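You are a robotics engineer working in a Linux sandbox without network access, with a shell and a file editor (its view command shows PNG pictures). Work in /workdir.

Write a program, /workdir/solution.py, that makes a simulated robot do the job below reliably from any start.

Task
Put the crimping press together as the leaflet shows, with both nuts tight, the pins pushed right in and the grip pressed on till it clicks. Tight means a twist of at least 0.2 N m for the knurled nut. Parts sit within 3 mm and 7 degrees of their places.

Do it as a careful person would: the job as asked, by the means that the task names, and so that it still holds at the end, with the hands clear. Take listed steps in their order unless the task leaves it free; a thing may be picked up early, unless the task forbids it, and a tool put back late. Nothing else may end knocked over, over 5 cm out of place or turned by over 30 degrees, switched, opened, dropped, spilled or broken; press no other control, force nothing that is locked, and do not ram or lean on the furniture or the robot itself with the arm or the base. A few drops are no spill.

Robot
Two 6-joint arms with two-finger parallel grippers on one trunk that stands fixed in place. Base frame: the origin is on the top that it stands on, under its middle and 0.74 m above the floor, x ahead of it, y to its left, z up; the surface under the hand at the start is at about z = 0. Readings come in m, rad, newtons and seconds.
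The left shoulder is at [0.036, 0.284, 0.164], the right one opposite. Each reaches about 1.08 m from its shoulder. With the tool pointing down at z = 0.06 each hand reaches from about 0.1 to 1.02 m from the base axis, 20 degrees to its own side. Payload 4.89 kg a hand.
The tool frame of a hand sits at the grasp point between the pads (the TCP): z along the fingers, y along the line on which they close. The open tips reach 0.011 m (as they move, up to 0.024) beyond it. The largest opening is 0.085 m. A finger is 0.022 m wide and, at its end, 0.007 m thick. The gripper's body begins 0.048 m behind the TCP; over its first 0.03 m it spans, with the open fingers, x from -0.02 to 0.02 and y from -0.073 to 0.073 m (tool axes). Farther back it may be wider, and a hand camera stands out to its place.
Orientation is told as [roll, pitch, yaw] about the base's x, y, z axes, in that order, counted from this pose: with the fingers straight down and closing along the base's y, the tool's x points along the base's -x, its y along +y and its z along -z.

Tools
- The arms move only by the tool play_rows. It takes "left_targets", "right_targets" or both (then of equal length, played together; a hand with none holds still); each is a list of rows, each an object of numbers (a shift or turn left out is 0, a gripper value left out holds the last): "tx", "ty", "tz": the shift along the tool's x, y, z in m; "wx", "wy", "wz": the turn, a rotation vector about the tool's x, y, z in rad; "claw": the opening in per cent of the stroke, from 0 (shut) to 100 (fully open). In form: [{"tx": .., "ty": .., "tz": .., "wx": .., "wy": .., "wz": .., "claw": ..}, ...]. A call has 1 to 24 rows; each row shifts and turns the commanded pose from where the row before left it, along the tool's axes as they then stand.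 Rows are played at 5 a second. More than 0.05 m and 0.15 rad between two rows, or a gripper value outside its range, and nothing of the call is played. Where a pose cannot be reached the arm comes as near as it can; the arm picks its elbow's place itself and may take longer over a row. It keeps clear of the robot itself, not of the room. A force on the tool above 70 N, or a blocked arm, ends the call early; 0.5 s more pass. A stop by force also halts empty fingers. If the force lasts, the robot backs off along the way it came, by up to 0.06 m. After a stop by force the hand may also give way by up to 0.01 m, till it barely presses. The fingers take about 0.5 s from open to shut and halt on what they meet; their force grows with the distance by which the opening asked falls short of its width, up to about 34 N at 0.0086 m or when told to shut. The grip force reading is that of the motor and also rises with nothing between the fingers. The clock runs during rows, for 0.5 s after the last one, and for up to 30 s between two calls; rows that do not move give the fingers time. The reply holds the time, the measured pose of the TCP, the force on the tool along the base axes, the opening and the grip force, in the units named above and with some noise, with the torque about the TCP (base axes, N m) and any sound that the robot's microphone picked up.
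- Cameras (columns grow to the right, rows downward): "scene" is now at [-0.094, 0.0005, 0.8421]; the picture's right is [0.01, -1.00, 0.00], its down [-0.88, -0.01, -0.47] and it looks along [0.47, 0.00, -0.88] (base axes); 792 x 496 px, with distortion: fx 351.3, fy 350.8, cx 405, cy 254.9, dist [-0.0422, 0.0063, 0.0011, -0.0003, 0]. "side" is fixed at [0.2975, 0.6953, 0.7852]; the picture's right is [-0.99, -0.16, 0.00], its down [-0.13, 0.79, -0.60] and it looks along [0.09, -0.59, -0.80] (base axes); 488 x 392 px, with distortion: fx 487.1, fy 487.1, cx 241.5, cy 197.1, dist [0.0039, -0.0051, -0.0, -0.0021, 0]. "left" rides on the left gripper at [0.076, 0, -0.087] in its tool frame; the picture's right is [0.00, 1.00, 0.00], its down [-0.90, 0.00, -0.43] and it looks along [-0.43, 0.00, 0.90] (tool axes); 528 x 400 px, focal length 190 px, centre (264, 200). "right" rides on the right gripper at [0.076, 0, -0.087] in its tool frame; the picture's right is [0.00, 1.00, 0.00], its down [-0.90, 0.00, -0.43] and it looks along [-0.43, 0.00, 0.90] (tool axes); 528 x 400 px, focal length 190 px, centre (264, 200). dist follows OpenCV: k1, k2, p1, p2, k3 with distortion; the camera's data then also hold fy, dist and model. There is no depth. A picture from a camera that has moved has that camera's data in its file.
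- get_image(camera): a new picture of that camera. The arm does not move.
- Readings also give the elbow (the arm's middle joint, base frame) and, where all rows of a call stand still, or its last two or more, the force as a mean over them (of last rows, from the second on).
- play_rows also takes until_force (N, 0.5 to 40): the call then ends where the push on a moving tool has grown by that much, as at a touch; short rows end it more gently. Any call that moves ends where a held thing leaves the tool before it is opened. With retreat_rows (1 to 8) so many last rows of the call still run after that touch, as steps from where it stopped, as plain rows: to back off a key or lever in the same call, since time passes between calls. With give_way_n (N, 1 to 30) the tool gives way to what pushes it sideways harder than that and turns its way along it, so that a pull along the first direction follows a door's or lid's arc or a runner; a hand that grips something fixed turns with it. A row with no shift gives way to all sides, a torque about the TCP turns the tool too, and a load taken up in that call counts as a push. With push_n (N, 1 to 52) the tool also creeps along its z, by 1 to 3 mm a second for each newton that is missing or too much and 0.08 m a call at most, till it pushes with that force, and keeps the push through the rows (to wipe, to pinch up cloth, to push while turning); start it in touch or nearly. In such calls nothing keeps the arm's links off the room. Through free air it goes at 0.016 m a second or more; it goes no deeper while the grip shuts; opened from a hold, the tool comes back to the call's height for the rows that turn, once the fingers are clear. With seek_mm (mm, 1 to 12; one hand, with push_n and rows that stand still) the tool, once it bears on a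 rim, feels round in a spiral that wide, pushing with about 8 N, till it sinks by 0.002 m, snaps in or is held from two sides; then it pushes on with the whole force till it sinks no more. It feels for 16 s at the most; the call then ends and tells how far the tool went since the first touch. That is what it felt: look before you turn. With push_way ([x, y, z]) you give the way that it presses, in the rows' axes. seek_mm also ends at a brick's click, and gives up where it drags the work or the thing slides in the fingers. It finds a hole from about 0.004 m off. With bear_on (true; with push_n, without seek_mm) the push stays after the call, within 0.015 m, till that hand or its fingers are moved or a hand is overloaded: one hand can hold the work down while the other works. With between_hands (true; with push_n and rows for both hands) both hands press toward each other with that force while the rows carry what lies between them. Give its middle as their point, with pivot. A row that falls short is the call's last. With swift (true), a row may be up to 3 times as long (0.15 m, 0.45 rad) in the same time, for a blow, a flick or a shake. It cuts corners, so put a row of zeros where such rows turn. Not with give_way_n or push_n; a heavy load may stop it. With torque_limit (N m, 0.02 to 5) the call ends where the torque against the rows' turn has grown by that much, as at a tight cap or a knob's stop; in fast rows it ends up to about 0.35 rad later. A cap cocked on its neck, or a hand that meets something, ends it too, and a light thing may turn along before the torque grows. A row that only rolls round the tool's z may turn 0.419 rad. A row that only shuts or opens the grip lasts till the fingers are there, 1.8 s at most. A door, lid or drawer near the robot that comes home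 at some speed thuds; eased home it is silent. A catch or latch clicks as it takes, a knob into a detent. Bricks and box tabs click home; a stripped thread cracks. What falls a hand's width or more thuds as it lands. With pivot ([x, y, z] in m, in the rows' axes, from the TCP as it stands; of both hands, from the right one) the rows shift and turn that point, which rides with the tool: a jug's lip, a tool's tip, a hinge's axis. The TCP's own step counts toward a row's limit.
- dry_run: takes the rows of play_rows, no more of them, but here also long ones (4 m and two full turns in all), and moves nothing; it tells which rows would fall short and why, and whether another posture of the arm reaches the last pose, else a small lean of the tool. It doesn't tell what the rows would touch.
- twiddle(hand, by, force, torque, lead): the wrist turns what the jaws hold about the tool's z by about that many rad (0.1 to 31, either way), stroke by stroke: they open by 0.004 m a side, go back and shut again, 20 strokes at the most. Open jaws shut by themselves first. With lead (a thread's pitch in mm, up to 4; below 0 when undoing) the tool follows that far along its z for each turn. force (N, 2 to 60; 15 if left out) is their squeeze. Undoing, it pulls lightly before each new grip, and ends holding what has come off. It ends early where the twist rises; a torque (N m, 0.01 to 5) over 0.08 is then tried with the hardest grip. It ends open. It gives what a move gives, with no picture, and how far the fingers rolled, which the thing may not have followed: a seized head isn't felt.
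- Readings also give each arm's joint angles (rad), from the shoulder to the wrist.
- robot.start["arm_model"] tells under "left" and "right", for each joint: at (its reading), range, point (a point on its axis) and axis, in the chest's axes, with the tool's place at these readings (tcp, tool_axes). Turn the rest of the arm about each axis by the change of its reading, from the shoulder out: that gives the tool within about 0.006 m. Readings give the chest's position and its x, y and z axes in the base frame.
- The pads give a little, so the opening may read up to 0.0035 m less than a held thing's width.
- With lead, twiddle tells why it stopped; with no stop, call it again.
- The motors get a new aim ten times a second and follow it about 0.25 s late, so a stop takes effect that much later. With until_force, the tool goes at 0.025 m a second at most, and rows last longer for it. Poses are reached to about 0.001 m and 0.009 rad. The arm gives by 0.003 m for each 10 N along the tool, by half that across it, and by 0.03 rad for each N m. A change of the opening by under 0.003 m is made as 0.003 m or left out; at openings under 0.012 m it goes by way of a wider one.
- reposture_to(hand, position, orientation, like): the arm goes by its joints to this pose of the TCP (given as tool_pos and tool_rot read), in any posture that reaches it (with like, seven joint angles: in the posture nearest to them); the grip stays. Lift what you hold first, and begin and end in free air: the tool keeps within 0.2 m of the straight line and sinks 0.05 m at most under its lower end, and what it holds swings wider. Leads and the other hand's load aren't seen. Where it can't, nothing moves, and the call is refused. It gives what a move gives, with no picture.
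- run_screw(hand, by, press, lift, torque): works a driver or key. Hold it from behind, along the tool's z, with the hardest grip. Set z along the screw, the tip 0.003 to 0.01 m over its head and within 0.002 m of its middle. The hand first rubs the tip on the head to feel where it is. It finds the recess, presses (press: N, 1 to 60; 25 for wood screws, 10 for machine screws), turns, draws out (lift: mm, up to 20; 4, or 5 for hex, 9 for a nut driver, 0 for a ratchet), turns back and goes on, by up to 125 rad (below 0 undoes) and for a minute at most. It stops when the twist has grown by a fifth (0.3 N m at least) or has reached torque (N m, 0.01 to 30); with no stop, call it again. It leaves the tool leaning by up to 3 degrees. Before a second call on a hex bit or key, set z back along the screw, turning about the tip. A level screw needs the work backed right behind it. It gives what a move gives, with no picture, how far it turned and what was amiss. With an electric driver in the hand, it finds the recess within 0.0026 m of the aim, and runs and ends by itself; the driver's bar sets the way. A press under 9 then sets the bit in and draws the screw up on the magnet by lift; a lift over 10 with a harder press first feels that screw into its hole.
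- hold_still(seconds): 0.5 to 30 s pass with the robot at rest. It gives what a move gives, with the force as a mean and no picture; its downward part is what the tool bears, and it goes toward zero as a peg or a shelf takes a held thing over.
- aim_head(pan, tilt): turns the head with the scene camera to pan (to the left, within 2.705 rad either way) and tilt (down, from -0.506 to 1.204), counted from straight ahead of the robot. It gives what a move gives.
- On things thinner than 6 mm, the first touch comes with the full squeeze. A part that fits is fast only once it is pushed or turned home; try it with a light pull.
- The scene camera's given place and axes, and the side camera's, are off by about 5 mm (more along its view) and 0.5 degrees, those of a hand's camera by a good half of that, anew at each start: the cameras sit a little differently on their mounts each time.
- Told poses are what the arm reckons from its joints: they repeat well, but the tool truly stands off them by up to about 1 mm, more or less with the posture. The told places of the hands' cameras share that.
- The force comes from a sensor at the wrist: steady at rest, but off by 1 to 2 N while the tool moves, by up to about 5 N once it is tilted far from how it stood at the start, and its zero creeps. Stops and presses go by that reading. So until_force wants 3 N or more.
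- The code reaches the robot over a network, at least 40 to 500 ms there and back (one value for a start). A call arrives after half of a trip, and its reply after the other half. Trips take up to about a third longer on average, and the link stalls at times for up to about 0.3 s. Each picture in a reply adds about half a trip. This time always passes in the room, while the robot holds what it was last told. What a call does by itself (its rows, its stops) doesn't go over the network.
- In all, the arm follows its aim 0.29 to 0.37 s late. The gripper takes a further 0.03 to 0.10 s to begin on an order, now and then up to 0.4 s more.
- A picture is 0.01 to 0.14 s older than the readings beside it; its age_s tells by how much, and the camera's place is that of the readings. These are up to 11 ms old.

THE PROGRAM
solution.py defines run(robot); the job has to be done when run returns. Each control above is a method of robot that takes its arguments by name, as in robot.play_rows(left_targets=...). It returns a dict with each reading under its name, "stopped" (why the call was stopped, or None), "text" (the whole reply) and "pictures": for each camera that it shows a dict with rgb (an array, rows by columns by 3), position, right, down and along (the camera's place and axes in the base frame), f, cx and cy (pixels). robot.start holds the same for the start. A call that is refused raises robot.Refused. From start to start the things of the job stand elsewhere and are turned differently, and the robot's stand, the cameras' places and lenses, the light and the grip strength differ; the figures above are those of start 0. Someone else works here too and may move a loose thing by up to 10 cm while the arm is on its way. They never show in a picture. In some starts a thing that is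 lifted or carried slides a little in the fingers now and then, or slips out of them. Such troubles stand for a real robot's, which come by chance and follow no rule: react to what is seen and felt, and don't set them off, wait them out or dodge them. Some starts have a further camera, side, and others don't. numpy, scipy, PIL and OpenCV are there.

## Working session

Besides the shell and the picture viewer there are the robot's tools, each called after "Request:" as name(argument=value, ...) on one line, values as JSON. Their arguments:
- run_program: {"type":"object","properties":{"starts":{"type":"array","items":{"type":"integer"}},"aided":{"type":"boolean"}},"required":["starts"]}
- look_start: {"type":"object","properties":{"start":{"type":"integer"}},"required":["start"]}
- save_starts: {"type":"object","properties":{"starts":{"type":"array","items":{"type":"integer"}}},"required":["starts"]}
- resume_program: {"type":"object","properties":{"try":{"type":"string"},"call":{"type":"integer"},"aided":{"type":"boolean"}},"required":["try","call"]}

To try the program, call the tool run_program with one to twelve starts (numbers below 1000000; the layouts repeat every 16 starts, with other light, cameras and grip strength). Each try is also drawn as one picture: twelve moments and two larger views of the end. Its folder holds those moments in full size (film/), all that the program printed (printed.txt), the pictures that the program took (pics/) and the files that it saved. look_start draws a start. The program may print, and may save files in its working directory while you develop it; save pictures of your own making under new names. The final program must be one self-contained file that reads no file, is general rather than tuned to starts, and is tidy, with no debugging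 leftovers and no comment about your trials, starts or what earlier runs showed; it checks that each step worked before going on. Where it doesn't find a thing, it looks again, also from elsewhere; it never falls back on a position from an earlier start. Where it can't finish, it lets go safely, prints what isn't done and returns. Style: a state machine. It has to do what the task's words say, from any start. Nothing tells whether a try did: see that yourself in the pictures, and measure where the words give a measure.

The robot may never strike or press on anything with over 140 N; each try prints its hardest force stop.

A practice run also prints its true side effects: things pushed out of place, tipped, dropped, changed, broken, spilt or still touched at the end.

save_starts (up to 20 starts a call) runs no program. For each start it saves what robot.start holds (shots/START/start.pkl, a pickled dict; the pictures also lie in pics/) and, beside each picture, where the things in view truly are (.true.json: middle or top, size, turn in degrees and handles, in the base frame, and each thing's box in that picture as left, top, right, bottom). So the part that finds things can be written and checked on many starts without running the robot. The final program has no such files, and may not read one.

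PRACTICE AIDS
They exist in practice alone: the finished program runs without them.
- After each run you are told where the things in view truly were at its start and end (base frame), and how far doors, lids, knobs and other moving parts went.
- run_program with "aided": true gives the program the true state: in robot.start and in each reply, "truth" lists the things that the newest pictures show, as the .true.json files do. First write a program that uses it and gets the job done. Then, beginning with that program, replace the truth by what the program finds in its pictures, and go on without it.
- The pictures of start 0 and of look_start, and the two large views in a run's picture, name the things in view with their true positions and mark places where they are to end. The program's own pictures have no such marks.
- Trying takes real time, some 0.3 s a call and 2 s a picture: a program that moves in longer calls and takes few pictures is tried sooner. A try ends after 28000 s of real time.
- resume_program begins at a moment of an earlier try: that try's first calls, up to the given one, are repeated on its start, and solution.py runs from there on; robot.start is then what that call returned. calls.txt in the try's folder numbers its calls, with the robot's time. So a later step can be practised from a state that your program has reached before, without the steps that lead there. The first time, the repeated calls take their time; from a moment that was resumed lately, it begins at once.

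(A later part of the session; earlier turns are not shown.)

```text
  [409 950s] advance 32 left 34.52 <[-0.03  0.3   0.1 ] [4 4 1]> [-1.3 -0.2  0.3] [ 0.12 -0.06 -0.03]
  [410 959s] seek stopped in row 2 (right hand): it sank and bears again, or is held from two sides; the commanded pose is now the measured one left -0.18 <[ 0.16  0.84 -0.43] [ 7 11  1]>
  [411 960s] advance -5.976103875348603 left -0.18 <[-0.14 -0.1   0.38] [0 2 0]> [-0.9  0.1  0.1] [ 0.05 -0.1  -0.02]
  [414 964s] frame 0.3 [0.37 0.47 0.1 ] [ 0.13  0.02 -0.52]
  [414 964s] check [54.94  0.51  0.39] [54.94  0.51  0.39]
the pivot pin is in
  [414 964s] == grip  right cost 4.7 hold 0.6 lean 8->10 short 0.0 [ 393. -364.   21.]
  [416 970s] refit 1 128 0.78 [ 0.11  1.01 -0.34] 0.8 True
  [419 976s] grip 18.1 18 <[0.37 0.29 0.48] [ 2  5 -3]> [-0.4 -1.   0.4] 27.7
  [422 981s] frame 0.29 [0.14 1.44 0.55] [ 0.01 -0.36  0.93]
  [422 981s] in hand 189 190 0.83 0.84 drift 0.8 <[-0.13  0.07  0.78] [ 5 15 -3]>
  [424 985s] advance 24 left 24.45 <[-0.01 -0.85 -0.05] [ 0  4 -2]> [ 0.4 -0.4  0.4] [0.07 0.05 0.01]
  [425 987s] advance 17 left 16.82 <[-0.03 -0.16 -0.16] [-1 -4  6]> [ 0.1 -0.2  0. ] [0.05 0.   0.01]
  [426 988s] advance 7 left 6.54 <[0.   0.54 0.03] [-1 -4  6]> [ 0.4 -0.8  0.9] [0.1  0.03 0.  ]
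  [427 990s] advance -2.4 left 1.1 <[0.01 0.04 0.07] [-1 -4  6]> [ 0.6 -0.8  1.2] [-0.01  0.08  0.  ]
  [430 994s] frame 0.28 [0.11 1.13 0.25] [ 0.    0.88 -3.92]
  [430 994s] check [151.31   0.87   0.48] [149.6    0.87   0.7 ]
  [433 1003s] press <[-0.84 -0.63 -0.72] [-4  7 -7]> [ 0.8 -2.8  1.4] stopped in row 19 (right hand): the force on the tool changed by as much as was asked; the commanded pose now lies on the row's line, as far along as the tool got heard: snap
  [436 1006s] frame 0.32 [0.59 1.86 0.64] [-0.01  0.47 -1.35]
  [436 1006s] check [0. 0. 0.] [ 0.  0. -3.]
  [440 1014s] frame 0.32 [0.59 1.86 0.64] [-0.01  0.47 -1.35]
  [440 1014s] frame 0.29 [0.17 1.37 0.61] [-0.05  0.27 -0.59]
  [440 1014s] frame 0.29 [-0.1   0.73  0.23] [ 0.9   0.3  -0.74]
  [440 1014s] check [286.67   0.87   0.2 ] [286.67   0.87   0.2 ]
the grip is in
the press is assembled
clock 1017.2 real 2222 cpu 95

start 46: the program ran to its end; ended at 922 s after 427 calls; force stops 0; side effects: none; picture: runs/020_start46/film.png
truly, at the start (base frame, m): anvil die middle [0.28, 0.261, 0.02], turned -15.0 degrees; die pin middle [0.463, 0.215, 0.057], turned -90.0 degrees; spring seat middle [0.225, 0.054, 0.015], turned -18.0 degrees; return spring middle [0.408, 0.279, 0.029], turned 141.0 degrees; guide bush middle [0.44, 0.156, 0.019], turned -163.0 degrees; spring seat middle [0.256, 0.366, 0.015], turned 91.0 degrees; return spring middle [0.23, 0.007, 0.029], turned 163.0 degrees; guide bush middle [0.497, 0.182, 0.019], turned 4.0 degrees; ram plate middle [0.402, 0.428, 0.016], turned 48.0 degrees; crimping punch middle [0.51, 0.332, 0.025], turned -179.0 degrees; thrust cap middle [0.074, -0.261, 0.016], turned -137.0 degrees; press head middle [0.45,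 0.035, 0.029], turned -90.0 degrees; cam lever middle [0.435, -0.197, 0.047], turned -90.0 degrees; pivot pin middle [0.35, -0.14, 0.025], turned -90.0 degrees; knurled nut middle [0.317, -0.098, 0.017], turned -156.0 degrees; knurled nut middle [0.255, -0.18, 0.017], turned -90.0 degrees
truly, at the end (base frame, m): anvil die middle [0.32, 0.035, 0.044], turned 90.0 degrees; die pin middle [0.294, 0.035, 0.035], turned -73.0 degrees; spring seat middle [0.321, 0.111, 0.039], turned 22.0 degrees; return spring middle [0.32, -0.04, 0.065], turned 148.0 degrees; guide bush middle [0.32, 0.111, 0.094], turned -103.0 degrees; spring seat middle [0.32, -0.041, 0.039], turned 104.0 degrees; return spring middle [0.32, 0.111, 0.065], turned -146.0 degrees; guide bush middle [0.32, -0.041, 0.094], turned 17.0 degrees; ram plate middle [0.321, 0.035, 0.097], turned -90.0 degrees; crimping punch middle [0.321, 0.035, 0.089], turned -178.0 degrees; press head middle [0.32, 0.035, 0.145], turned -90.0 degrees; cam lever middle [0.32, -0.011, 0.173], turned -86.0 degrees; pivot pin middle [0.315, 0.036, 0.152], turned -90.0 degrees; knurled nut middle [0.32, 0.111, 0.146], turned -102.0 degrees; knurled nut middle [0.32, -0.041, 0.146], turned -143.0 degrees; lever grip middle [0.319, -0.073, 0.195], turned 75.0 degrees
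2s] == pivot pin  right cost 3.6 hold 0.5 lean 0->0 short 0.0 [ 350. -141.   25.]
  [385 832s] refit 2 138 0.37 [-4.07  0.52  2.3 ] 22.5 False
  [389 841s] grip 17.9 18 <[0.25 0.48 0.43] [-3 -3  1]> [0.1 0.7 0.1] 45.0
  [392 849s] frame 0.23 [ 0.13 -0.12  0.06] [-0.2  -0.01  0.42]
  [392 849s] in hand 97 100 0.46 0.47 drift 0.7 <[-1.4  -0.5  -0.44] [-7 -7  5]>
  [394 855s] frame 0.25 [ 0.57  0.33 -0.8 ] [-0.31 -0.56 -0.47]
  [394 855s] witness 104 111 0.34 0.36 <[ 0.98 -0.55  0.32] [ -6 -10  10]>
  [397 863s] advance 39 left 38.77 <[-0.08 -0.15  0.22] [-3 -2  2]> [-0.8 -0.1 -1. ] [-0.01 -0.09  0.03]
  [398 865s] advance 32 left 32.57 <[ 0.09  0.06 -0.24] [ 3 -2  4]> [-0.7  0.4 -1.1] [-0.03 -0.08  0.05]
  [399 867s] advance 4.0 left 3.87 <[-0.1   0.29  0.28] [4 0 2]> [-0.8  0.2 -1. ] [-0.03 -0.07  0.04]
  [400 869s] advance -5.8 left -0.23 <[ 0.03  0.2  -0.09] [4 0 2]> [-1.2  0.6 -0.9] [-0.03 -0.02  0.06]
  [403 873s] frame 0.38 [0.46 0.29 0.13] [-0.86 -0.01  3.14]
  [403 873s] check [44.79  0.53  0.16] [44.79  0.53  0.16]
the pivot pin is in
  [403 873s] == grip  right cost 5.3 hold 0.6 lean 14->0 short 0.0 [ 357. -278.   21.]
  [405 879s] refit 1 122 0.82 [ 0.47  0.62 -0.07] 1.0 True
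  [408 884s] grip 17.9 18 <[-0.42  0.09  0.31] [2 4 4]> [0.4 0.4 0.9] 44.6
  [411 892s] frame 0.39 [ 1.09  0.55 -0.43] [-0.12  4.43  5.34]
  [411 892s] in hand 136 155 0.8 0.92 drift 2.2 <[-0.19 -0.08  1.5 ] [ 4 -5 -1]>
  [413 896s] advance 24 left 23.4 <[-0.12  0.55  0.33] [-1  5  2]> [ 0.   0.  -0.1] [-0.02 -0.01  0.  ]
  [414 898s] advance 17 left 19.06 <[ 0.21 -0.53 -0.56] [-3 -4  2]> [0.6 0.5 0.4] [-0.05  0.07  0.  ]
  [415 899s] advance 17 left 17.4 <[ 0.25 -0.69 -0.67] [-3 -4  2]> [ 0.3 -0.2  0.9] [0.01 0.02 0.01]
  [416 900s] advance 7 left 7.35 <[ 0.01 -0.65 -0.01] [-3 -4  2]> [0.2 0.3 0.2] [0.01 0.01 0.  ]
  [417 903s] advance -2.4 left 2.08 <[ 0.16 -0.63 -0.42] [-3 -4  4]> [ 0.5 -0.8  0.9] [0.01 0.06 0.  ]
  [420 906s] frame 0.37 [ 0.45  0.38 -0.21] [-0.07  1.86  3.16]
  [420 906s] check [124.4    0.86   1.91] [125.26   0.87   2.21]
  [423 915s] press <[ 0.35  0.52 -0.61] [ 3 -4 -4]> [ 0.6 -2.4  1.8] stopped in row 19 (right hand): the force on the tool changed by as much as was asked; the commanded pose now lies on the row's line, as far along as the tool got heard: snap
  [426 918s] frame 0.42 [ 0.23  0.46 -0.29] [-0.01  0.75  1.12]
  [426 918s] check [149.6    0.9    0.66] [149.     0.89   0.79]
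the grip is in
the press is assembled
clock 922.2 real 1750 cpu 91

start 47: the program ran to its end; ended at 916 s after 408 calls; force stops 0; side effects: none; picture: runs/020_start47/film.png
truly, at the start (base frame, m): anvil die middle [0.223, 0.005, 0.02], turned -86.0 degrees; die pin middle [0.463, 0.215, 0.057], turned -90.0 degrees; spring seat middle [0.483, 0.299, 0.015], turned -92.0 degrees; return spring middle [0.3, 0.212, 0.029], turned -30.0 degrees; guide bush middle [0.423, 0.172, 0.019], turned 158.0 degrees; spring seat middle [0.225, 0.213, 0.015], turned 0.0 degrees; return spring middle [0.174, 0.132, 0.011], turned -90.0 degrees; guide bush middle [0.411, 0.113, 0.019], turned -170.0 degrees; ram plate middle [0.259, 0.377, 0.017], turned -71.0 degrees; crimping punch middle [0.215, 0.25, 0.034], turned 33.0 degrees; thrust cap middle [0.102, -0.256, 0.016], turned -19.0 degrees; press head middle [0.473, -0.024, 0.029], turned -99.0 degrees; cam lever middle [0.435, -0.197, 0.047], turned -90.0 degrees; pivot pin middle [0.35, -0.14, 0.025], turned -90.0 degrees; knurled nut middle [0.302, -0.178, 0.017], turned 76.0 degrees; knurled nut middle [0.199, -0.145, 0.009], turned 16.0 degrees
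truly, at the end (base frame, m): anvil die middle [0.32, 0.035, 0.044], turned -90.0 degrees; die pin middle [0.294, 0.035, 0.035], turned -67.0 degrees; spring seat middle [0.32, -0.041, 0.039], turned -130.0 degrees; return spring middle [0.32, 0.111, 0.065], turned -10.0 degrees; guide bush middle [0.32, -0.041, 0.094], turned 161.0 degrees; spring seat middle [0.32, 0.111, 0.039], turned 60.0 degrees; return spring middle [0.32, -0.041, 0.065], turned 5.0 degrees; guide bush middle [0.32, 0.111, 0.094], turned -140.0 degrees; ram plate middle [0.319, 0.036, 0.097], turned -90.0 degrees; crimping punch middle [0.32, 0.036, 0.089], turned 81.0 degrees; press head middle [0.32, 0.036, 0.145], turned -90.0 degrees; cam lever middle [0.32, -0.01, 0.173], turned -90.0 degrees; pivot pin middle [0.314, 0.036, 0.152], turned -89.0 degrees; knurled nut middle [0.32, -0.041, 0.146], turned 26.0 degrees; knurled nut middle [0.32, 0.111, 0.146], turned -25.0 degrees; lever grip middle [0.32, -0.072, 0.195], turned 49.0 degrees
38] 22.4 False
  [367 828s] grip 18.0 18 <[0.4  0.71 0.03] [ 2  1 -5]> [0.3 0.3 0.8] 41.8
  [370 836s] frame 0.18 [0.06 0.06 0.03] [ 0.07  0.   -0.15]
  [370 836s] in hand 115 125 0.48 0.52 drift 1.0 <[ 0.12 -0.83 -0.4 ] [-12  -6   7]>
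  [372 842s] frame 0.34 [-0.13  0.24 -0.21] [-0.03 -0.03 -0.04]
  [372 842s] witness 133 141 0.39 0.42 <[ 0.07 -0.77 -0.27] [-10   2  12]>
  [375 851s] advance 39 left 39.58 <[-0.11  0.37  0.31] [ 2 -1 -3]> [0.9 0.5 0.4] [-0.12  0.05  0.04]
  [376 853s] advance 32 left 31.07 <[ 0.16 -0.13 -0.44] [-2  1 -1]> [0.8 2.7 0.2] [-0.12  0.04  0.14]
  [377 855s] advance 4.0 left 3.18 <[-0.02  0.18  0.05] [-2  1  3]> [0.5 1.8 0.6] [-0.18  0.08  0.07]
  [378 857s] advance -5.8 left -0.42 <[-0.06  0.18  0.15] [-2  1  3]> [-0.2  1.8 -0.4] [-0.17  0.06  0.06]
  [381 861s] frame 0.28 [0.43 0.69 0.12] [-1.14  0.    4.01]
  [381 861s] check [47.08  0.55  0.14] [47.08  0.55  0.14]
the pivot pin is in
  [381 861s] == grip  right cost 4.0 hold 0.0 lean 8->10 short 0.0 [ 346. -305.   21.]
  [383 867s] refit 1 141 0.85 [ 0.11  0.59 -0.39] 1.3 True
  [386 873s] grip 17.5 18 <[ 0.29 -0.54  0.44] [ 5 -1  1]> [0.3 0.7 1.4] 41.4
  [389 880s] frame 0.28 [0.32 0.98 0.4 ] [-0.02  0.9  -2.19]
  [389 880s] in hand 191 190 0.84 0.83 drift 0.5 <[0.23 0.08 0.86] [ 5 16 -1]>
  [391 883s] advance 24 left 23.9 <[ 0.02 -0.59  0.12] [ 2  2 -2]> [-0.2  0.   0.3] [ 0.03 -0.04  0.02]
  [392 885s] advance 17 left 17.59 <[-0.06  1.02 -0.37] [ 0 -5 -2]> [ 0.1 -0.2  0.2] [ 0.05  0.02 -0.02]
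  [393 886s] advance 7 left 7.05 <[-0.07  0.34 -0.37] [ 0 -5 -2]> [0.2 0.1 0.3] [0.03 0.04 0.02]
  [394 889s] advance -2.4 left 1.48 <[-0.05  0.46 -0.27] [ 0 -5 -2]> [ 0.3 -1.1  0.8] [ 0.01  0.03 -0.02]
  [397 892s] frame 0.37 [0.26 0.8  0.19] [ 0.    0.07 -0.3 ]
  [397 892s] check [151.2    0.88   0.6 ] [149.67   0.87   1.09]
  [400 901s] press <[-0.69 -0.05 -0.8 ] [-4 12  1]> [-0.3 -2.6  3.1] stopped in row 19 (right hand): the force on the tool changed by as much as was asked; the commanded pose now lies on the row's line, as far along as the tool got heard: snap
  [403 904s] frame 0.3 [-0.21  0.76  0.27] [ 0.01 -0.44  1.25]
  [403 904s] check [0. 0. 0.] [ 0.  0. -3.]
  [407 912s] frame 0.3 [-0.21  0.76  0.27] [ 0.01 -0.44  1.25]
  [407 912s] frame 0.4 [0.41 1.07 0.52] [ 0.05  0.34 -0.74]
  [407 912s] frame 0.34 [-0.03  0.73 -0.04] [-0.67 -0.05  0.41]
  [407 912s] check [294.13   0.88   0.05] [294.13   0.88   0.05]
the grip is in
the press is assembled
clock 916.2 real 1867 cpu 96

start 48: the program ran to its end; ended at 1047 s after 486 calls; force stops 0; side effects: none; picture: runs/020_start48/film.png
truly, at the start (base frame, m): anvil die middle [0.225, 0.086, 0.02], turned 84.0 degrees; die pin middle [0.463, 0.215, 0.057], turned -90.0 degrees; spring seat middle [0.222, 0.377, 0.015], turned -91.0 degrees; return spring middle [0.279, -0.133, 0.029], turned -119.0 degrees; guide bush middle [0.392, -0.013, 0.019], turned 88.0 degrees; spring seat middle [0.243, 0.325, 0.015], turned -141.0 degrees; return spring middle [0.329, 0.178, 0.029], turned -148.0 degrees; guide bush middle [0.438, 0.164, 0.019], turned -158.0 degrees; ram plate middle [0.392, 0.407, 0.017], turned -6.0 degrees; crimping punch middle [0.537, 0.283, 0.007], turned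 -117.0 degrees; thrust cap middle [0.224, -0.278, 0.025], turned -80.0 degrees; press head middle [0.472, 0.008, 0.029], turned -93.0 degrees; cam lever middle [0.435, -0.197, 0.047], turned -90.0 degrees; pivot pin middle [0.35, -0.14, 0.025], turned -90.0 degrees; knurled nut middle [0.2, -0.133, 0.01], turned -70.0 degrees; knurled nut middle [0.317, -0.19, 0.017], turned -26.0 degrees
truly, at the end (base frame, m): anvil die middle [0.32, 0.035, 0.044], turned 90.0 degrees; die pin middle [0.294, 0.035, 0.035], turned -74.0 degrees; spring seat middle [0.32, -0.041, 0.039], turned -63.0 degrees; return spring middle [0.32, -0.04, 0.065], turned -143.0 degrees; guide bush middle [0.319, -0.041, 0.094], turned 40.0 degrees; spring seat middle [0.32, 0.111, 0.039], turned -115.0 degrees; return spring middle [0.32, 0.111, 0.065], turned -110.0 degrees; guide bush middle [0.32, 0.111, 0.094], turned -170.0 degrees; ram plate middle [0.319, 0.035, 0.097], turned -90.0 degrees; crimping punch middle [0.319, 0.035, 0.089], turned -140.0 degrees; thrust cap middle [0.319, 0.036, 0.124], turned -127.0 degrees; press head middle [0.319, 0.036, 0.145], turned -90.0 degrees; cam lever middle [0.32, -0.011, 0.173], turned -92.0 degrees; pivot pin middle [0.314, 0.036, 0.152], turned -89.0 degrees; knurled nut middle [0.32, 0.111, 0.146], turned -114.0 degrees; knurled nut middle [0.32, -0.041, 0.146], turned -64.0 degrees
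18 0.5 ] [-2  3 -1]> [-0.2  0.2  0.1] 23.2
  [448 973s] frame 0.22 [-0.52  0.28 -0.26] [-0.13 -0.    0.26]
  [448 973s] in hand 96 103 0.45 0.48 drift 0.7 <[-1.22 -0.78 -0.49] [-15 -10  -3]>
  [450 979s] frame 0.33 [-0.61  0.21  0.14] [-0.99 -1.84 -1.47]
  [450 979s] witness 117 123 0.37 0.39 <[-0.26 -0.74  0.13] [-14   5   0]>
  [453 987s] advance 39 left 38.88 <[-0.2  -0.84  0.54] [-3  1  2]> [-1.5  0.3 -0.8] [-0.04 -0.14  0.05]
  [454 989s] advance 32 left 31.88 <[ 0.04  0.66 -0.11] [-3  0  2]> [-1.9  0.1 -0.3] [-0.03 -0.16  0.05]
  [455 991s] advance 4.0 left 3.98 <[-0.    0.56  0.  ] [ 4  3 -2]> [-2.7 -2.7 -0.7] [-0.11 -0.13  0.01]
  [456 993s] advance -5.8 left 0.08 <[-0.01  0.46  0.01] [ 3  3 -3]> [-3.1  0.4 -0.8] [-0.09 -0.13  0.09]
  [459 996s] frame 0.31 [-0.4   0.08 -0.11] [ 0.03 -0.   -0.13]
  [459 996s] check [52.08  0.49  0.37] [52.08  0.49  0.37]
the pivot pin is in
  [459 996s] == grip  right cost 4.6 hold 0.0 lean 8->10 short 0.0 [ 399. -234.   21.]
  [461 1002s] refit 1 123 0.78 [-0.43  0.34 -0.32] 0.1 True
  [464 1007s] grip 17.8 18 <[-0.68  0.46  0.7 ] [-3  4  1]> [-1.   0.2 -0.4] 22.6
  [467 1012s] frame 0.29 [-0.51  0.84  0.33] [-0.   -0.03  0.1 ]
  [467 1012s] in hand 184 187 0.91 0.92 drift 0.2 <[-0.43  0.09  0.15] [ 3 16 -1]>
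  [469 1016s] advance 24 left 23.64 <[ 0.02 -0.06  0.11] [1 5 3]> [-0.4  0.2 -0.5] [-0.03 -0.04  0.04]
  [470 1017s] advance 17 left 17.13 <[-0.02  0.45 -0.13] [ 4 -3 -6]> [-0.2  0.2 -0.3] [-0.04 -0.02  0.03]
  [471 1018s] advance 7 left 7.12 <[0.03 0.15 0.16] [ 4 -3 -6]> [-0.4 -0.3  0.4] [ 0.03 -0.06  0.04]
  [472 1021s] advance -2.4 left 1.73 <[-0.04 -0.14 -0.21] [ 4  0 -4]> [-0.9 -1.4  0. ] [-0.02 -0.09  0.06]
  [475 1024s] frame 0.3 [-0.58  0.6   0.13] [-0.01 -0.13  0.57]
  [475 1024s] check [141.42   0.84   0.64] [139.62   0.83   1.15]
  [478 1032s] press <[-0.26  0.02 -0.98] [3 9 3]> [-0.4 -2.6  0. ] stopped in row 19 (right hand): the force on the tool changed by as much as was asked; the commanded pose now lies on the row's line, as far along as the tool got heard: snap
  [481 1035s] frame 0.29 [-0.24  0.36  0.12] [ 0.01  0.35 -1.  ]
  [481 1035s] check [0. 0. 0.] [ 0.  0. -3.]
  [485 1043s] frame 0.29 [-0.24  0.36  0.12] [ 0.01  0.35 -1.  ]
  [485 1043s] frame 0.35 [-0.52  0.73  0.29] [ 0.    0.02 -0.03]
  [485 1043s] frame 0.31 [-0.33  0.49 -0.52] [-1.05  0.9   1.52]
  [485 1043s] check [261.68   0.85   0.59] [262.56   0.85   0.65]
the grip is in
the press is assembled
clock 1046.7 real 2009 cpu 114

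start 57: the program ran to its end; ended at 939 s after 433 calls; force stops 0; side effects: none; picture: runs/020_start57/film.png
truly, at the start (base frame, m): anvil die middle [0.226, 0.312, 0.02], turned -65.0 degrees; die pin middle [0.463, 0.165, 0.057], turned -90.0 degrees; spring seat middle [0.234, 0.183, 0.015], turned -126.0 degrees; return spring middle [0.325, 0.145, 0.029], turned -90.0 degrees; guide bush middle [0.392, 0.176, 0.019], turned 105.0 degrees; spring seat middle [0.217, 0.056, 0.015], turned -28.0 degrees; return spring middle [0.218, 0.236, 0.029], turned -32.0 degrees; guide bush middle [0.404, 0.099, 0.019], turned 44.0 degrees; ram plate middle [0.385, 0.342, 0.017], turned 179.0 degrees; crimping punch middle [0.283, 0.123, 0.034], turned 140.0 degrees; thrust cap middle [0.287, -0.275, 0.025], turned -89.0 degrees; press head middle [0.45, -0.015, 0.029], turned -90.0 degrees; cam lever middle [0.435, -0.247, 0.047], turned -90.0 degrees; pivot pin middle [0.35, -0.19, 0.025], turned -90.0 degrees; knurled nut middle [0.2, -0.19, 0.011], turned 124.0 degrees; knurled nut middle [0.196, -0.236, 0.013], turned 89.0 degrees
truly, at the end (base frame, m): anvil die middle [0.32, -0.015, 0.044], turned 90.0 degrees; die pin middle [0.294, -0.015, 0.035], turned -64.0 degrees; spring seat middle [0.32, -0.091, 0.039], turned -101.0 degrees; return spring middle [0.32, 0.06, 0.065], turned -65.0 degrees; guide bush middle [0.32, -0.091, 0.094], turned 122.0 degrees; spring seat middle [0.321, 0.061, 0.039], turned 10.0 degrees; return spring middle [0.319, -0.092, 0.065], turned -1.0 degrees; guide bush middle [0.321, 0.061, 0.094], turned 74.0 degrees; ram plate middle [0.321, -0.015, 0.097], turned 90.0 degrees; crimping punch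 middle [0.32, -0.015, 0.089], turned 171.0 degrees; thrust cap middle [0.32, -0.015, 0.124], turned -106.0 degrees; press head middle [0.32, -0.015, 0.145], turned -90.0 degrees; cam lever middle [0.321, -0.061, 0.173], turned -90.0 degrees; pivot pin middle [0.315, -0.015, 0.152], turned -89.0 degrees; knurled nut middle [0.32, 0.061, 0.146], turned 87.0 degrees; knurled nut middle [0.32, -0.091, 0.146], turned 25.0 degrees
0.1 ] 1.5 True
  [392 855s] grip 18.0 18 <[-0.02 -0.32 -0.62] [-2  7  4]> [-0.8  0.3  1.7] 34.9
  [395 863s] frame 0.37 [ 0.84 -0.04  0.39] [-0.11  0.    0.23]
  [395 863s] in hand 99 110 0.46 0.48 drift 0.5 <[-0.18  0.07 -0.53] [ 5 -8 11]>
  [397 868s] frame 0.36 [ 0.72 -0.3   0.53] [0.08 0.7  0.27]
  [397 868s] witness 114 129 0.35 0.4 <[ 0.64  0.02 -0.01] [3 4 4]>
  [400 876s] advance 39 left 38.95 <[-0.06 -0.43  0.15] [-4 -2  4]> [-2.9 -0.4  1.4] [ 0.07 -0.49 -0.01]
  [401 878s] advance 32 left 32.05 <[-0.26 -0.04  0.72] [3 3 0]> [-2.9 -0.7  1.5] [ 0.11 -0.52 -0.02]
  [402 880s] advance 4.0 left 3.94 <[-0.1   0.24  0.28] [3 3 0]> [-3.4 -0.6  0.2] [ 0.14 -0.5  -0.02]
  [403 882s] advance -5.8 left -0.35 <[-0.28  0.24  0.76] [3 5 0]> [-4.5 -0.6  0.6] [ 0.13 -0.51  0.  ]
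  [406 886s] frame 0.37 [0.74 0.13 0.19] [-0.15  0.04  0.53]
  [406 886s] check [46.58  0.53 -0.14] [46.76  0.52 -0.31]
the pivot pin is in
  [406 886s] == grip  right cost 4.6 hold 0.6 lean 8->10 short 0.0 [ 378. -258.   21.]
  [408 891s] refit 1 145 0.91 [ 0.14  0.35 -0.09] 0.1 True
  [411 897s] grip 17.5 18 <[-0.1  -0.16  0.36] [ 4  1 -7]> [ 0.6 -0.2  1.4] 35.3
  [414 904s] frame 0.36 [0.87 0.9  0.35] [ 0.    0.33 -0.84]
  [414 904s] in hand 182 192 0.83 0.87 drift 0.4 <[ 1.25 -0.01  1.35] [-3  7  0]>
  [416 907s] advance 24 left 23.83 <[ 0.08 -0.67  0.47] [4 4 4]> [-0.4 -0.6  0.9] [ 0.1  -0.07  0.02]
  [417 909s] advance 17 left 16.47 <[-0.01  0.34 -0.07] [-5 -5  2]> [-0.4 -1.3  1. ] [ 0.19 -0.08  0.03]
  [418 910s] advance 7 left 6.74 <[-0.09  1.14 -0.52] [-5 -5  2]> [ 0.1 -1.   0.3] [ 0.11 -0.03  0.  ]
  [419 912s] advance -2.4 left 1.57 <[-0.01  0.45 -0.07] [-5 -2  2]> [ 0.4 -2.7  1. ] [0.19 0.04 0.  ]
  [422 916s] frame 0.37 [0.63 0.6  0.14] [-0.01  0.51 -2.21]
  [422 916s] check [146.92   0.88   1.22] [146.78   0.88   1.76]
  [425 924s] press <[-0.29 -0.56 -0.8 ] [ 4  9 -5]> [-0.6 -2.8  4. ] stopped in row 19 (right hand): the force on the tool changed by as much as was asked; the commanded pose now lies on the row's line, as far along as the tool got heard: snap
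  [428 927s] frame 0.27 [0.23 0.81 0.28] [ 0.   -0.14  0.39]
  [428 927s] check [0. 0. 0.] [ 0.  0. -3.]
  [432 935s] frame 0.27 [0.23 0.81 0.28] [ 0.   -0.14  0.39]
  [432 935s] frame 0.37 [0.89 0.46 0.13] [-0.19  0.89 -1.93]
  [432 935s] frame 0.41 [ 0.4  -0.4   0.34] [ 1.27  0.45 -1.02]
  [432 935s] check [279.56   0.87   0.71] [279.56   0.87   0.71]
the grip is in
the press is assembled
clock 938.6 real 1890 cpu 104
```

```bash
cd /workdir; for d in runs/020_start*; do echo "== $d"; grep -nE "^[a-zA-Z]|survey|search|REST|gone|new " $d/printed.txt | grep -v " is in$\|assembled\|^1:\|clock" | cut -c1-160; grep " turn " $d/printed.txt | awk '{printf "%s/%s%s ", $4,$5, ($0 ~ /True/ ? "!" : "")} END {print ""}' | sed 's/5.8\/0.15000000000000002/s/g; s/1.1\/0.36000000000000004/w/g; s/1.1\/0.2/t/g'; grep " turn " $d/printed.txt | tail -1 | awk '{print $(NF-1)}'; done
```

```text
== runs/020_start34
139:ALIGN: the thrust cap slipped from the fingers
140:  [232 436s] search [ 163.5  -298.94  132.75] lacks []
141:there is no way to take the thrust cap as it seems to lie
142:  [239 475s] search [-8.86 34.86 10.84] lacks []
150:the thrust cap has slid in the fingers
222:the cam lever has slid in the fingers
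s s s s s s s! t! w! s s s s s s s! t! w! 
33.7
== runs/020_start35
s s s s s s s! t! w! s s s s s s s! t! w! 
34.7
== runs/020_start36
97:the guide bush is not where it was
98:  [168 380s] search [409.91  81.15  18.96] lacks []
s s s s s s s! t! w! s s s s s s s! t! w! 
35.2
== runs/020_start37
160:PICK: the knurled nut slipped from the fingers
161:  [254 571s] gone pivot pin [ 350.46 -140.65   24.19] 0.38 [ 347.51 -140.38   27.14]
162:  [254 571s] search [309.64 -96.83  51.35] lacks []
193:ALIGN: the knurled nut slipped from the fingers
194:  [323 746s] search [ 246.4  -169.75  175.12] lacks []
s s s s s s s! t! w! s s s s s s s! t! w! 
32.2
== runs/020_start40
2:  [30 56s] == anvil die REST left cost 5.7 hold 2.0 lean 20->20 short 0 [211. 278.  20.]
6:  [50 132s] search [250.03 265.15   8.98] lacks []
s s s s s s s! t! w! s s s s s s s! t! w! 
32.7
== runs/020_start42
137:the thrust cap is not where it was
138:  [225 457s] gone thrust cap [ 282.   -421.32   24.23] -0.32 [ 279.87 -432.76   24.05]
139:  [225 457s] search [ 282.   -421.32   24.23] lacks []
s s s s s s s! t! w w w w s s s s s s s! t! w w w w 
24.9
== runs/020_start43
186:the knurled nut has slid in the fingers
s s s s s s s! t! w! s s s s s s s! t! w! 
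32.4
== runs/020_start44
81:the guide bush is not where it was
82:  [148 330s] gone guide bush [410.87 100.38  19.05] -0.22 [409.53  99.67  17.03]
83:  [148 330s] search [410.87 100.38  19.05] lacks []
221:the cam lever has slid in the fingers
s s s s s s s! t! w w w w s s s s s s s! t! w w w w 
27.6
== runs/020_start46
70:the return spring is not where it was
71:  [130 273s] gone return spring [408.67 278.75  28.49] -0.27 [404.77 273.35  25.8 ]
72:  [130 273s] search [408.67 278.75  28.49] lacks []
s s s s s s s! t! w! s s s s s s s! t! w! 
44.7
== runs/020_start47
165:the knurled nut has slid in the fingers
s s s s s s s! t! w! s s s s s s s! t! w! 
41.7
== runs/020_start48
123:  [196 384s] == crimping punch REST left cost 12.6 hold 7.0 lean 10->8 short 0 [537. 284.   7.]
127:  [214 424s] search [305.3  287.64  13.29] lacks []
169:ALIGN: no clear way for the left hand
174:ALIGN: no clear way for the left hand
179:ALIGN: no clear way for the left hand
181:  [299 612s] search [330.01 224.84   8.25] lacks []
s s s s s s s! t! w w w w s s s s s s s! t! w w w w 
22.6
== runs/020_start57
162:the knurled nut has slid in the fingers
181:  [294 627s] == knurled nut REST right cost 10.8 hold 0.6 lean 21->55 short 4 [ 196. -237.   13.]
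185:  [311 665s] gone pivot pin [ 349.76 -190.9    24.5 ] 0.38 [ 346.73 -189.38   26.9 ]
186:  [311 665s] search [ 334.37 -345.     13.73] lacks []
221:the cam lever has slid in the fingers
s s s s s s s! t! w! s s s s s s s! t! w! 
34.8
```

```bash
cd /workdir && p(){ echo "--- $1 $2"; sed -n "$2p" runs/020_start$1/printed.txt | cut -c1-200; }; p 48 164,192; p 34 135,158; p 34 216,230; p 44 215,229; p 57 215,229
```

```text
--- 48 164,192
  [273 546s] grip 25.5 25.8 <[ 0.62 -0.15 -0.12] [-2  1  5]> [-0.2  0.   0.8] 22.9
  [276 553s] frame 0.34 [-0.16 -0.14 -0.07] [ 0.3  -0.04 -0.6 ]
  [276 553s] in hand 124 150 0.54 0.65 drift 1.0 <[ 0.27  0.2  -2.66] [ 13 103  -1]>
  [278 566s] frame 0.28 [ 0.09 -0.19  0.38] [-0.91  0.31  0.39]
  [278 566s] witness 143 169 0.46 0.54 <[ 0.42  0.23 -2.79] [15 96 -1]>
ALIGN: no clear way for the left hand
  [280 570s] frame 0.34 [-0.26 -0.23 -0.12] [ 0.4  -0.03 -0.83]
  [280 570s] in hand 107 147 0.46 0.64 drift 1.0 <[ 0.14  0.16 -2.38] [  7 102   0]>
  [282 573s] frame 0.32 [ 0.03 -0.04  0.06] [ 0.85 -0.01 -0.33]
  [282 573s] witness 143 172 0.42 0.51 <[-1.62  0.07  0.25] [  5 142  -1]>
ALIGN: no clear way for the left hand
  [284 576s] frame 0.34 [-0.11 -0.31 -0.01] [ 0.32 -0.11 -0.67]
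  [284 576s] in hand 116 142 0.5 0.62 drift 0.8 <[ 0.59  0.14 -2.84] [10 79 -2]>
  [286 578s] frame 0.3 [-0.02  0.1  -0.05] [ 0.03 -0.01  0.  ]
  [286 578s] witness 154 167 0.46 0.5 <[-0.66  0.04 -0.57] [ 5 92 -2]>
ALIGN: no clear way for the left hand
  [289 588s] advance -25 left 0.0 <[1.3  0.05 0.23] [2 0 2]> [-0.7  0.8  0. ] [-0.09 -0.1   0.06]
  [299 612s] search [330.01 224.84   8.25] lacks []
  [299 612s] == knurled nut  left cost 1.7 hold 0.0 lean 0->0 short 0.0 [328. 225.  17.]
  [304 626s] refit 2 251 0.71 [ 0.15 -0.19 -0.18] 0.0 True
  [307 631s] grip 25.9 25.8 <[-0.47  0.2  -0.01] [ 0 -1 -1]> [-0.2 -0.4 -0.2] 22.7
  [310 637s] frame 0.38 [ 0.03 -0.26  0.02] [-0.06  0.03  0.08]
  [310 637s] in hand 151 161 0.62 0.67 drift 0.5 <[ 1.02  0.01 -1.37] [ 4 47 -2]>
  [312 640s] advance 20.0 left 20.66 <[ 0.34  0.26 -0.  ] [ 1 -1  2]> [-0.4 -0.6 -0.7] [ 0.12 -0.06  0.03]
  [313 642s] advance 13.0 left 12.66 <[ 0.05 -0.54  0.  ] [-1 -1  2]> [-0.8  1.3  0.1] [ 0.08 -0.04  0.02]
  [314 643s] advance 2.1 left 8.26 <[ 0.15  0.16 -0.  ] [-1 -1  2]> [-0.2 -0.3  0. ] [ 0.15 -0.05  0.02]
  [317 647s] frame 0.34 [-0.08  0.16 -0.04] [ 0.05  0.   -0.09]
  [317 647s] check [43.48  0.25 -0.44] [125.62   0.66   7.47]
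  [321 653s] frame 0.34 [-0.08  0.16 -0.04] [ 0.05  0.   -0.09]
--- 34 135,158
the crimping punch is in
  [217 405s] == thrust cap  right cost 11.7 hold 2.0 lean 40->40 short 0.0 [ 145. -327.   15.]
  [220 415s] refit 1 65 0.38 [-0.19  0.62 -0.1 ] 0.1 True
  [223 420s] grip 11.7 12 <[ 0.28 -0.07  0.29] [-2  0  0]> [-0.4  0.4  1.1] 33.9
ALIGN: the thrust cap slipped from the fingers
  [232 436s] search [ 163.5  -298.94  132.75] lacks []
there is no way to take the thrust cap as it seems to lie
  [239 475s] search [-8.86 34.86 10.84] lacks []
  [239 475s] == thrust cap  right cost 6.7 hold 0.6 lean 21->30 short 0.0 [ 161. -275.   15.]
  [244 493s] refit 2 139 0.39 [ 0.22 -0.71  0.27] 10.8 False
  [247 499s] grip 12.0 12 <[0.19 0.68 0.23] [-5  1 -4]> [0.1 0.1 0.7] 34.2
  [250 506s] frame 0.37 [ 0.05 -0.54  0.01] [ 0.22 -0.02 -0.85]
  [250 506s] in hand 40 54 0.28 0.41 drift 1.3 <[  3.54  -0.14 -14.57] [-3 42 -1]>
  [252 513s] frame 0.29 [0.05 0.04 0.08] [ 0.67 -0.24 -0.28]
  [252 513s] witness 101 124 0.35 0.49 <[ 2.13 -0.56  0.32] [-20 -89  -2]>
the thrust cap has slid in the fingers
  [255 520s] advance 10 left 10.39 <[-0.13  0.37 -0.05] [1 1 1]> [-0.5 -0.1  0.7] [-0.03 -0.14  0.  ]
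  [256 522s] advance 4.0 left 4.19 <[-0.31  0.17 -0.14] [ 3 -1  1]> [ 0.5 -0.4  0.6] [-0.09 -0.1   0.02]
  [257 524s] advance -5.4 left 1.49 <[-0.21  0.17 -0.1 ] [1 1 1]> [-0.2  0.6  1.4] [-0.1  -0.06  0.03]
  [260 527s] frame 0.37 [-0.08 -0.44 -0.01] [ 0.05  0.01 -1.78]
  [260 527s] check [64.67  0.42 -0.23] [66.54  0.43 -2.97]
the thrust cap is in
  [260 527s] == press head  right cost 4.2 hold 0.0 lean 0->0 short 0.0 [451. -65.  28.]
  [262 532s] refit 1 664 0.77 [-0.48  0.04  0.25] 0.1 True
--- 34 216,230
  [376 775s] refit 1 77 0.27 [-0.34  0.82 -0.09] 0.1 True
  [379 780s] grip 8.8 9 <[-0.04 -0.2   0.18] [ 7  3 -4]> [-1.2  0.   1.1] 33.7
  [382 786s] frame 0.32 [0.36 0.48 0.35] [ 0.01  1.91 -2.67]
  [382 786s] in hand 16 80 0.06 0.26 drift 16.6 <[ 0.54 -0.05 17.06] [96 30 -2]>
  [384 797s] frame 0.31 [0.45 0.24 0.49] [ 0.04 -0.04 -0.04]
  [384 797s] witness 11 134 0.02 0.31 <[-0.54 -1.   -3.91] [-112  -15    8]>
the cam lever has slid in the fingers
  [387 805s] advance 27 left 26.49 <[ 0.1   0.74 -0.  ] [ 0  1 -6]> [-0.7  0.6 -0.1] [-0.11 -0.11  0.02]
  [388 806s] advance 20 left 26.0 <[ 0.09  0.04 -0.01] [ 0 -5  3]> [-0.9  0.7 -0.4] [-0.13 -0.12  0.03]
  [389 808s] advance 20 left 22.39 <[ 0.4   0.19 -0.04] [-6 -7 -4]> [-0.6  0.6 -0.4] [-0.12 -0.08  0.02]
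  [390 811s] seek stopped in row 2 (right hand): it sank and bears again, or is held from two sides; the commanded pose is now the measured one left 2.3 <[-0.31  0.09  0.03] [  9 -19 -29]>
  [391 812s] advance -4.6 left 2.4 <[-0.49  0.41  0.06] [  3  -5 -10]> [-1.1  0.8  1.3] [-0.09 -0.09  0.05]
  [394 816s] frame 0.29 [-0.09  0.54  0.35] [ 0.01 -0.13  0.16]
  [394 816s] check [75.49  0.27  0.07] [92.79  0.33  4.56]
the cam lever is in
--- 44 215,229
  [374 862s] refit 1 59 0.2 [-0.89  0.86  0.25] 0.2 True
  [377 868s] grip 8.7 9 <[ 0.1  -0.12  0.21] [ 4 -2 -1]> [ 1.6 -0.6  0.7] 28.0
  [380 875s] frame 0.3 [0.3  1.16 0.88] [ 0.    0.61 -0.84]
  [380 875s] in hand 6 82 0.02 0.29 drift 2.4 <[-0.1  -5.37 -0.07] [-73   4   1]>
  [382 886s] frame 0.4 [0.24 0.47 0.04] [ 0.73 -0.32 -0.54]
  [382 886s] witness 44 156 0.09 0.34 <[ 0.04 -1.19 -3.4 ] [-108  -10    0]>
the cam lever has slid in the fingers
  [385 896s] advance 27 left 26.71 <[-0.13  0.39  0.02] [2 7 3]> [-0.1 -0.4 -1. ] [ 0.02 -0.02  0.02]
  [386 897s] advance 20 left 19.81 <[-0.13  0.09  0.01] [-7 -2  3]> [-0.2 -0.7 -0.4] [ 0.07 -0.05  0.01]
  [387 899s] advance 4.0 left 4.11 <[-0.03  0.1   0.  ] [-7 -2  3]> [-0.1 -0.3 -0.9] [ 0.01 -0.03  0.01]
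  [388 901s] advance -4.6 left 0.51 <[-0.03  0.1   0.  ] [-5 -2  3]> [-0.4 -0.3  0.5] [ 0.06 -0.02  0.03]
  [391 905s] frame 0.28 [0.15 1.1  0.72] [-0.01  0.62 -1.  ]
  [391 905s] check [108.05   0.36  -0.07] [100.79   0.32   5.69]
the cam lever is in
  [391 905s] == pivot pin  right cost 3.3 hold 0.5 lean 0->0 short 0.0 [ 350. -240.   25.]
--- 57 215,229
  [368 798s] refit 1 119 0.41 [0.38 0.43 0.04] 0.2 True
  [371 804s] grip 8.8 9 <[-0.44  0.01 -0.3 ] [ 2 -3 -3]> [ 0.  -0.7  0.4] 35.1
  [374 810s] frame 0.39 [0.89 0.06 0.05] [ 0.01  0.37 -0.52]
  [374 810s] in hand 48 99 0.18 0.41 drift 4.7 <[ 0.27 -1.63 -0.89] [-114    3   -3]>
  [376 816s] frame 0.36 [ 0.16 -0.08  0.27] [ 1.21 -0.51 -0.87]
  [376 816s] witness 36 146 0.08 0.34 <[-0.22 -0.9  -4.87] [-137   -7    3]>
the cam lever has slid in the fingers
  [379 825s] advance 27 left 26.82 <[ 0.08 -0.13 -0.01] [-3  4 -5]> [-0.1 -0.1 -1.3] [-0.01 -0.03  0.01]
  [380 827s] advance 20 left 20.32 <[-0.01 -0.13  0.  ] [ 1 -5  4]> [-0.5 -0.7 -1.6] [ 0.08 -0.06  0.02]
  [381 828s] advance 4.0 left 3.92 <[-0.21  0.19  0.03] [-2 -6  2]> [-1.1  0.2 -0.8] [0.03 0.09 0.15]
  [382 830s] advance -4.6 left 1.12 <[-0.11 -0.01  0.02] [ 1 -7  4]> [-0.6 -0.6  0.3] [ 0.14 -0.12  0.03]
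  [385 834s] frame 0.37 [1.01 0.18 0.12] [-0.    0.79 -1.14]
  [385 834s] check [114.67   0.42  -0.5 ] [104.03   0.37   1.87]
the cam lever is in
  [385 834s] == pivot pin  right cost 6.4 hold 2.5 lean 5->20 short 0.0 [ 347. -189.   27.]
```

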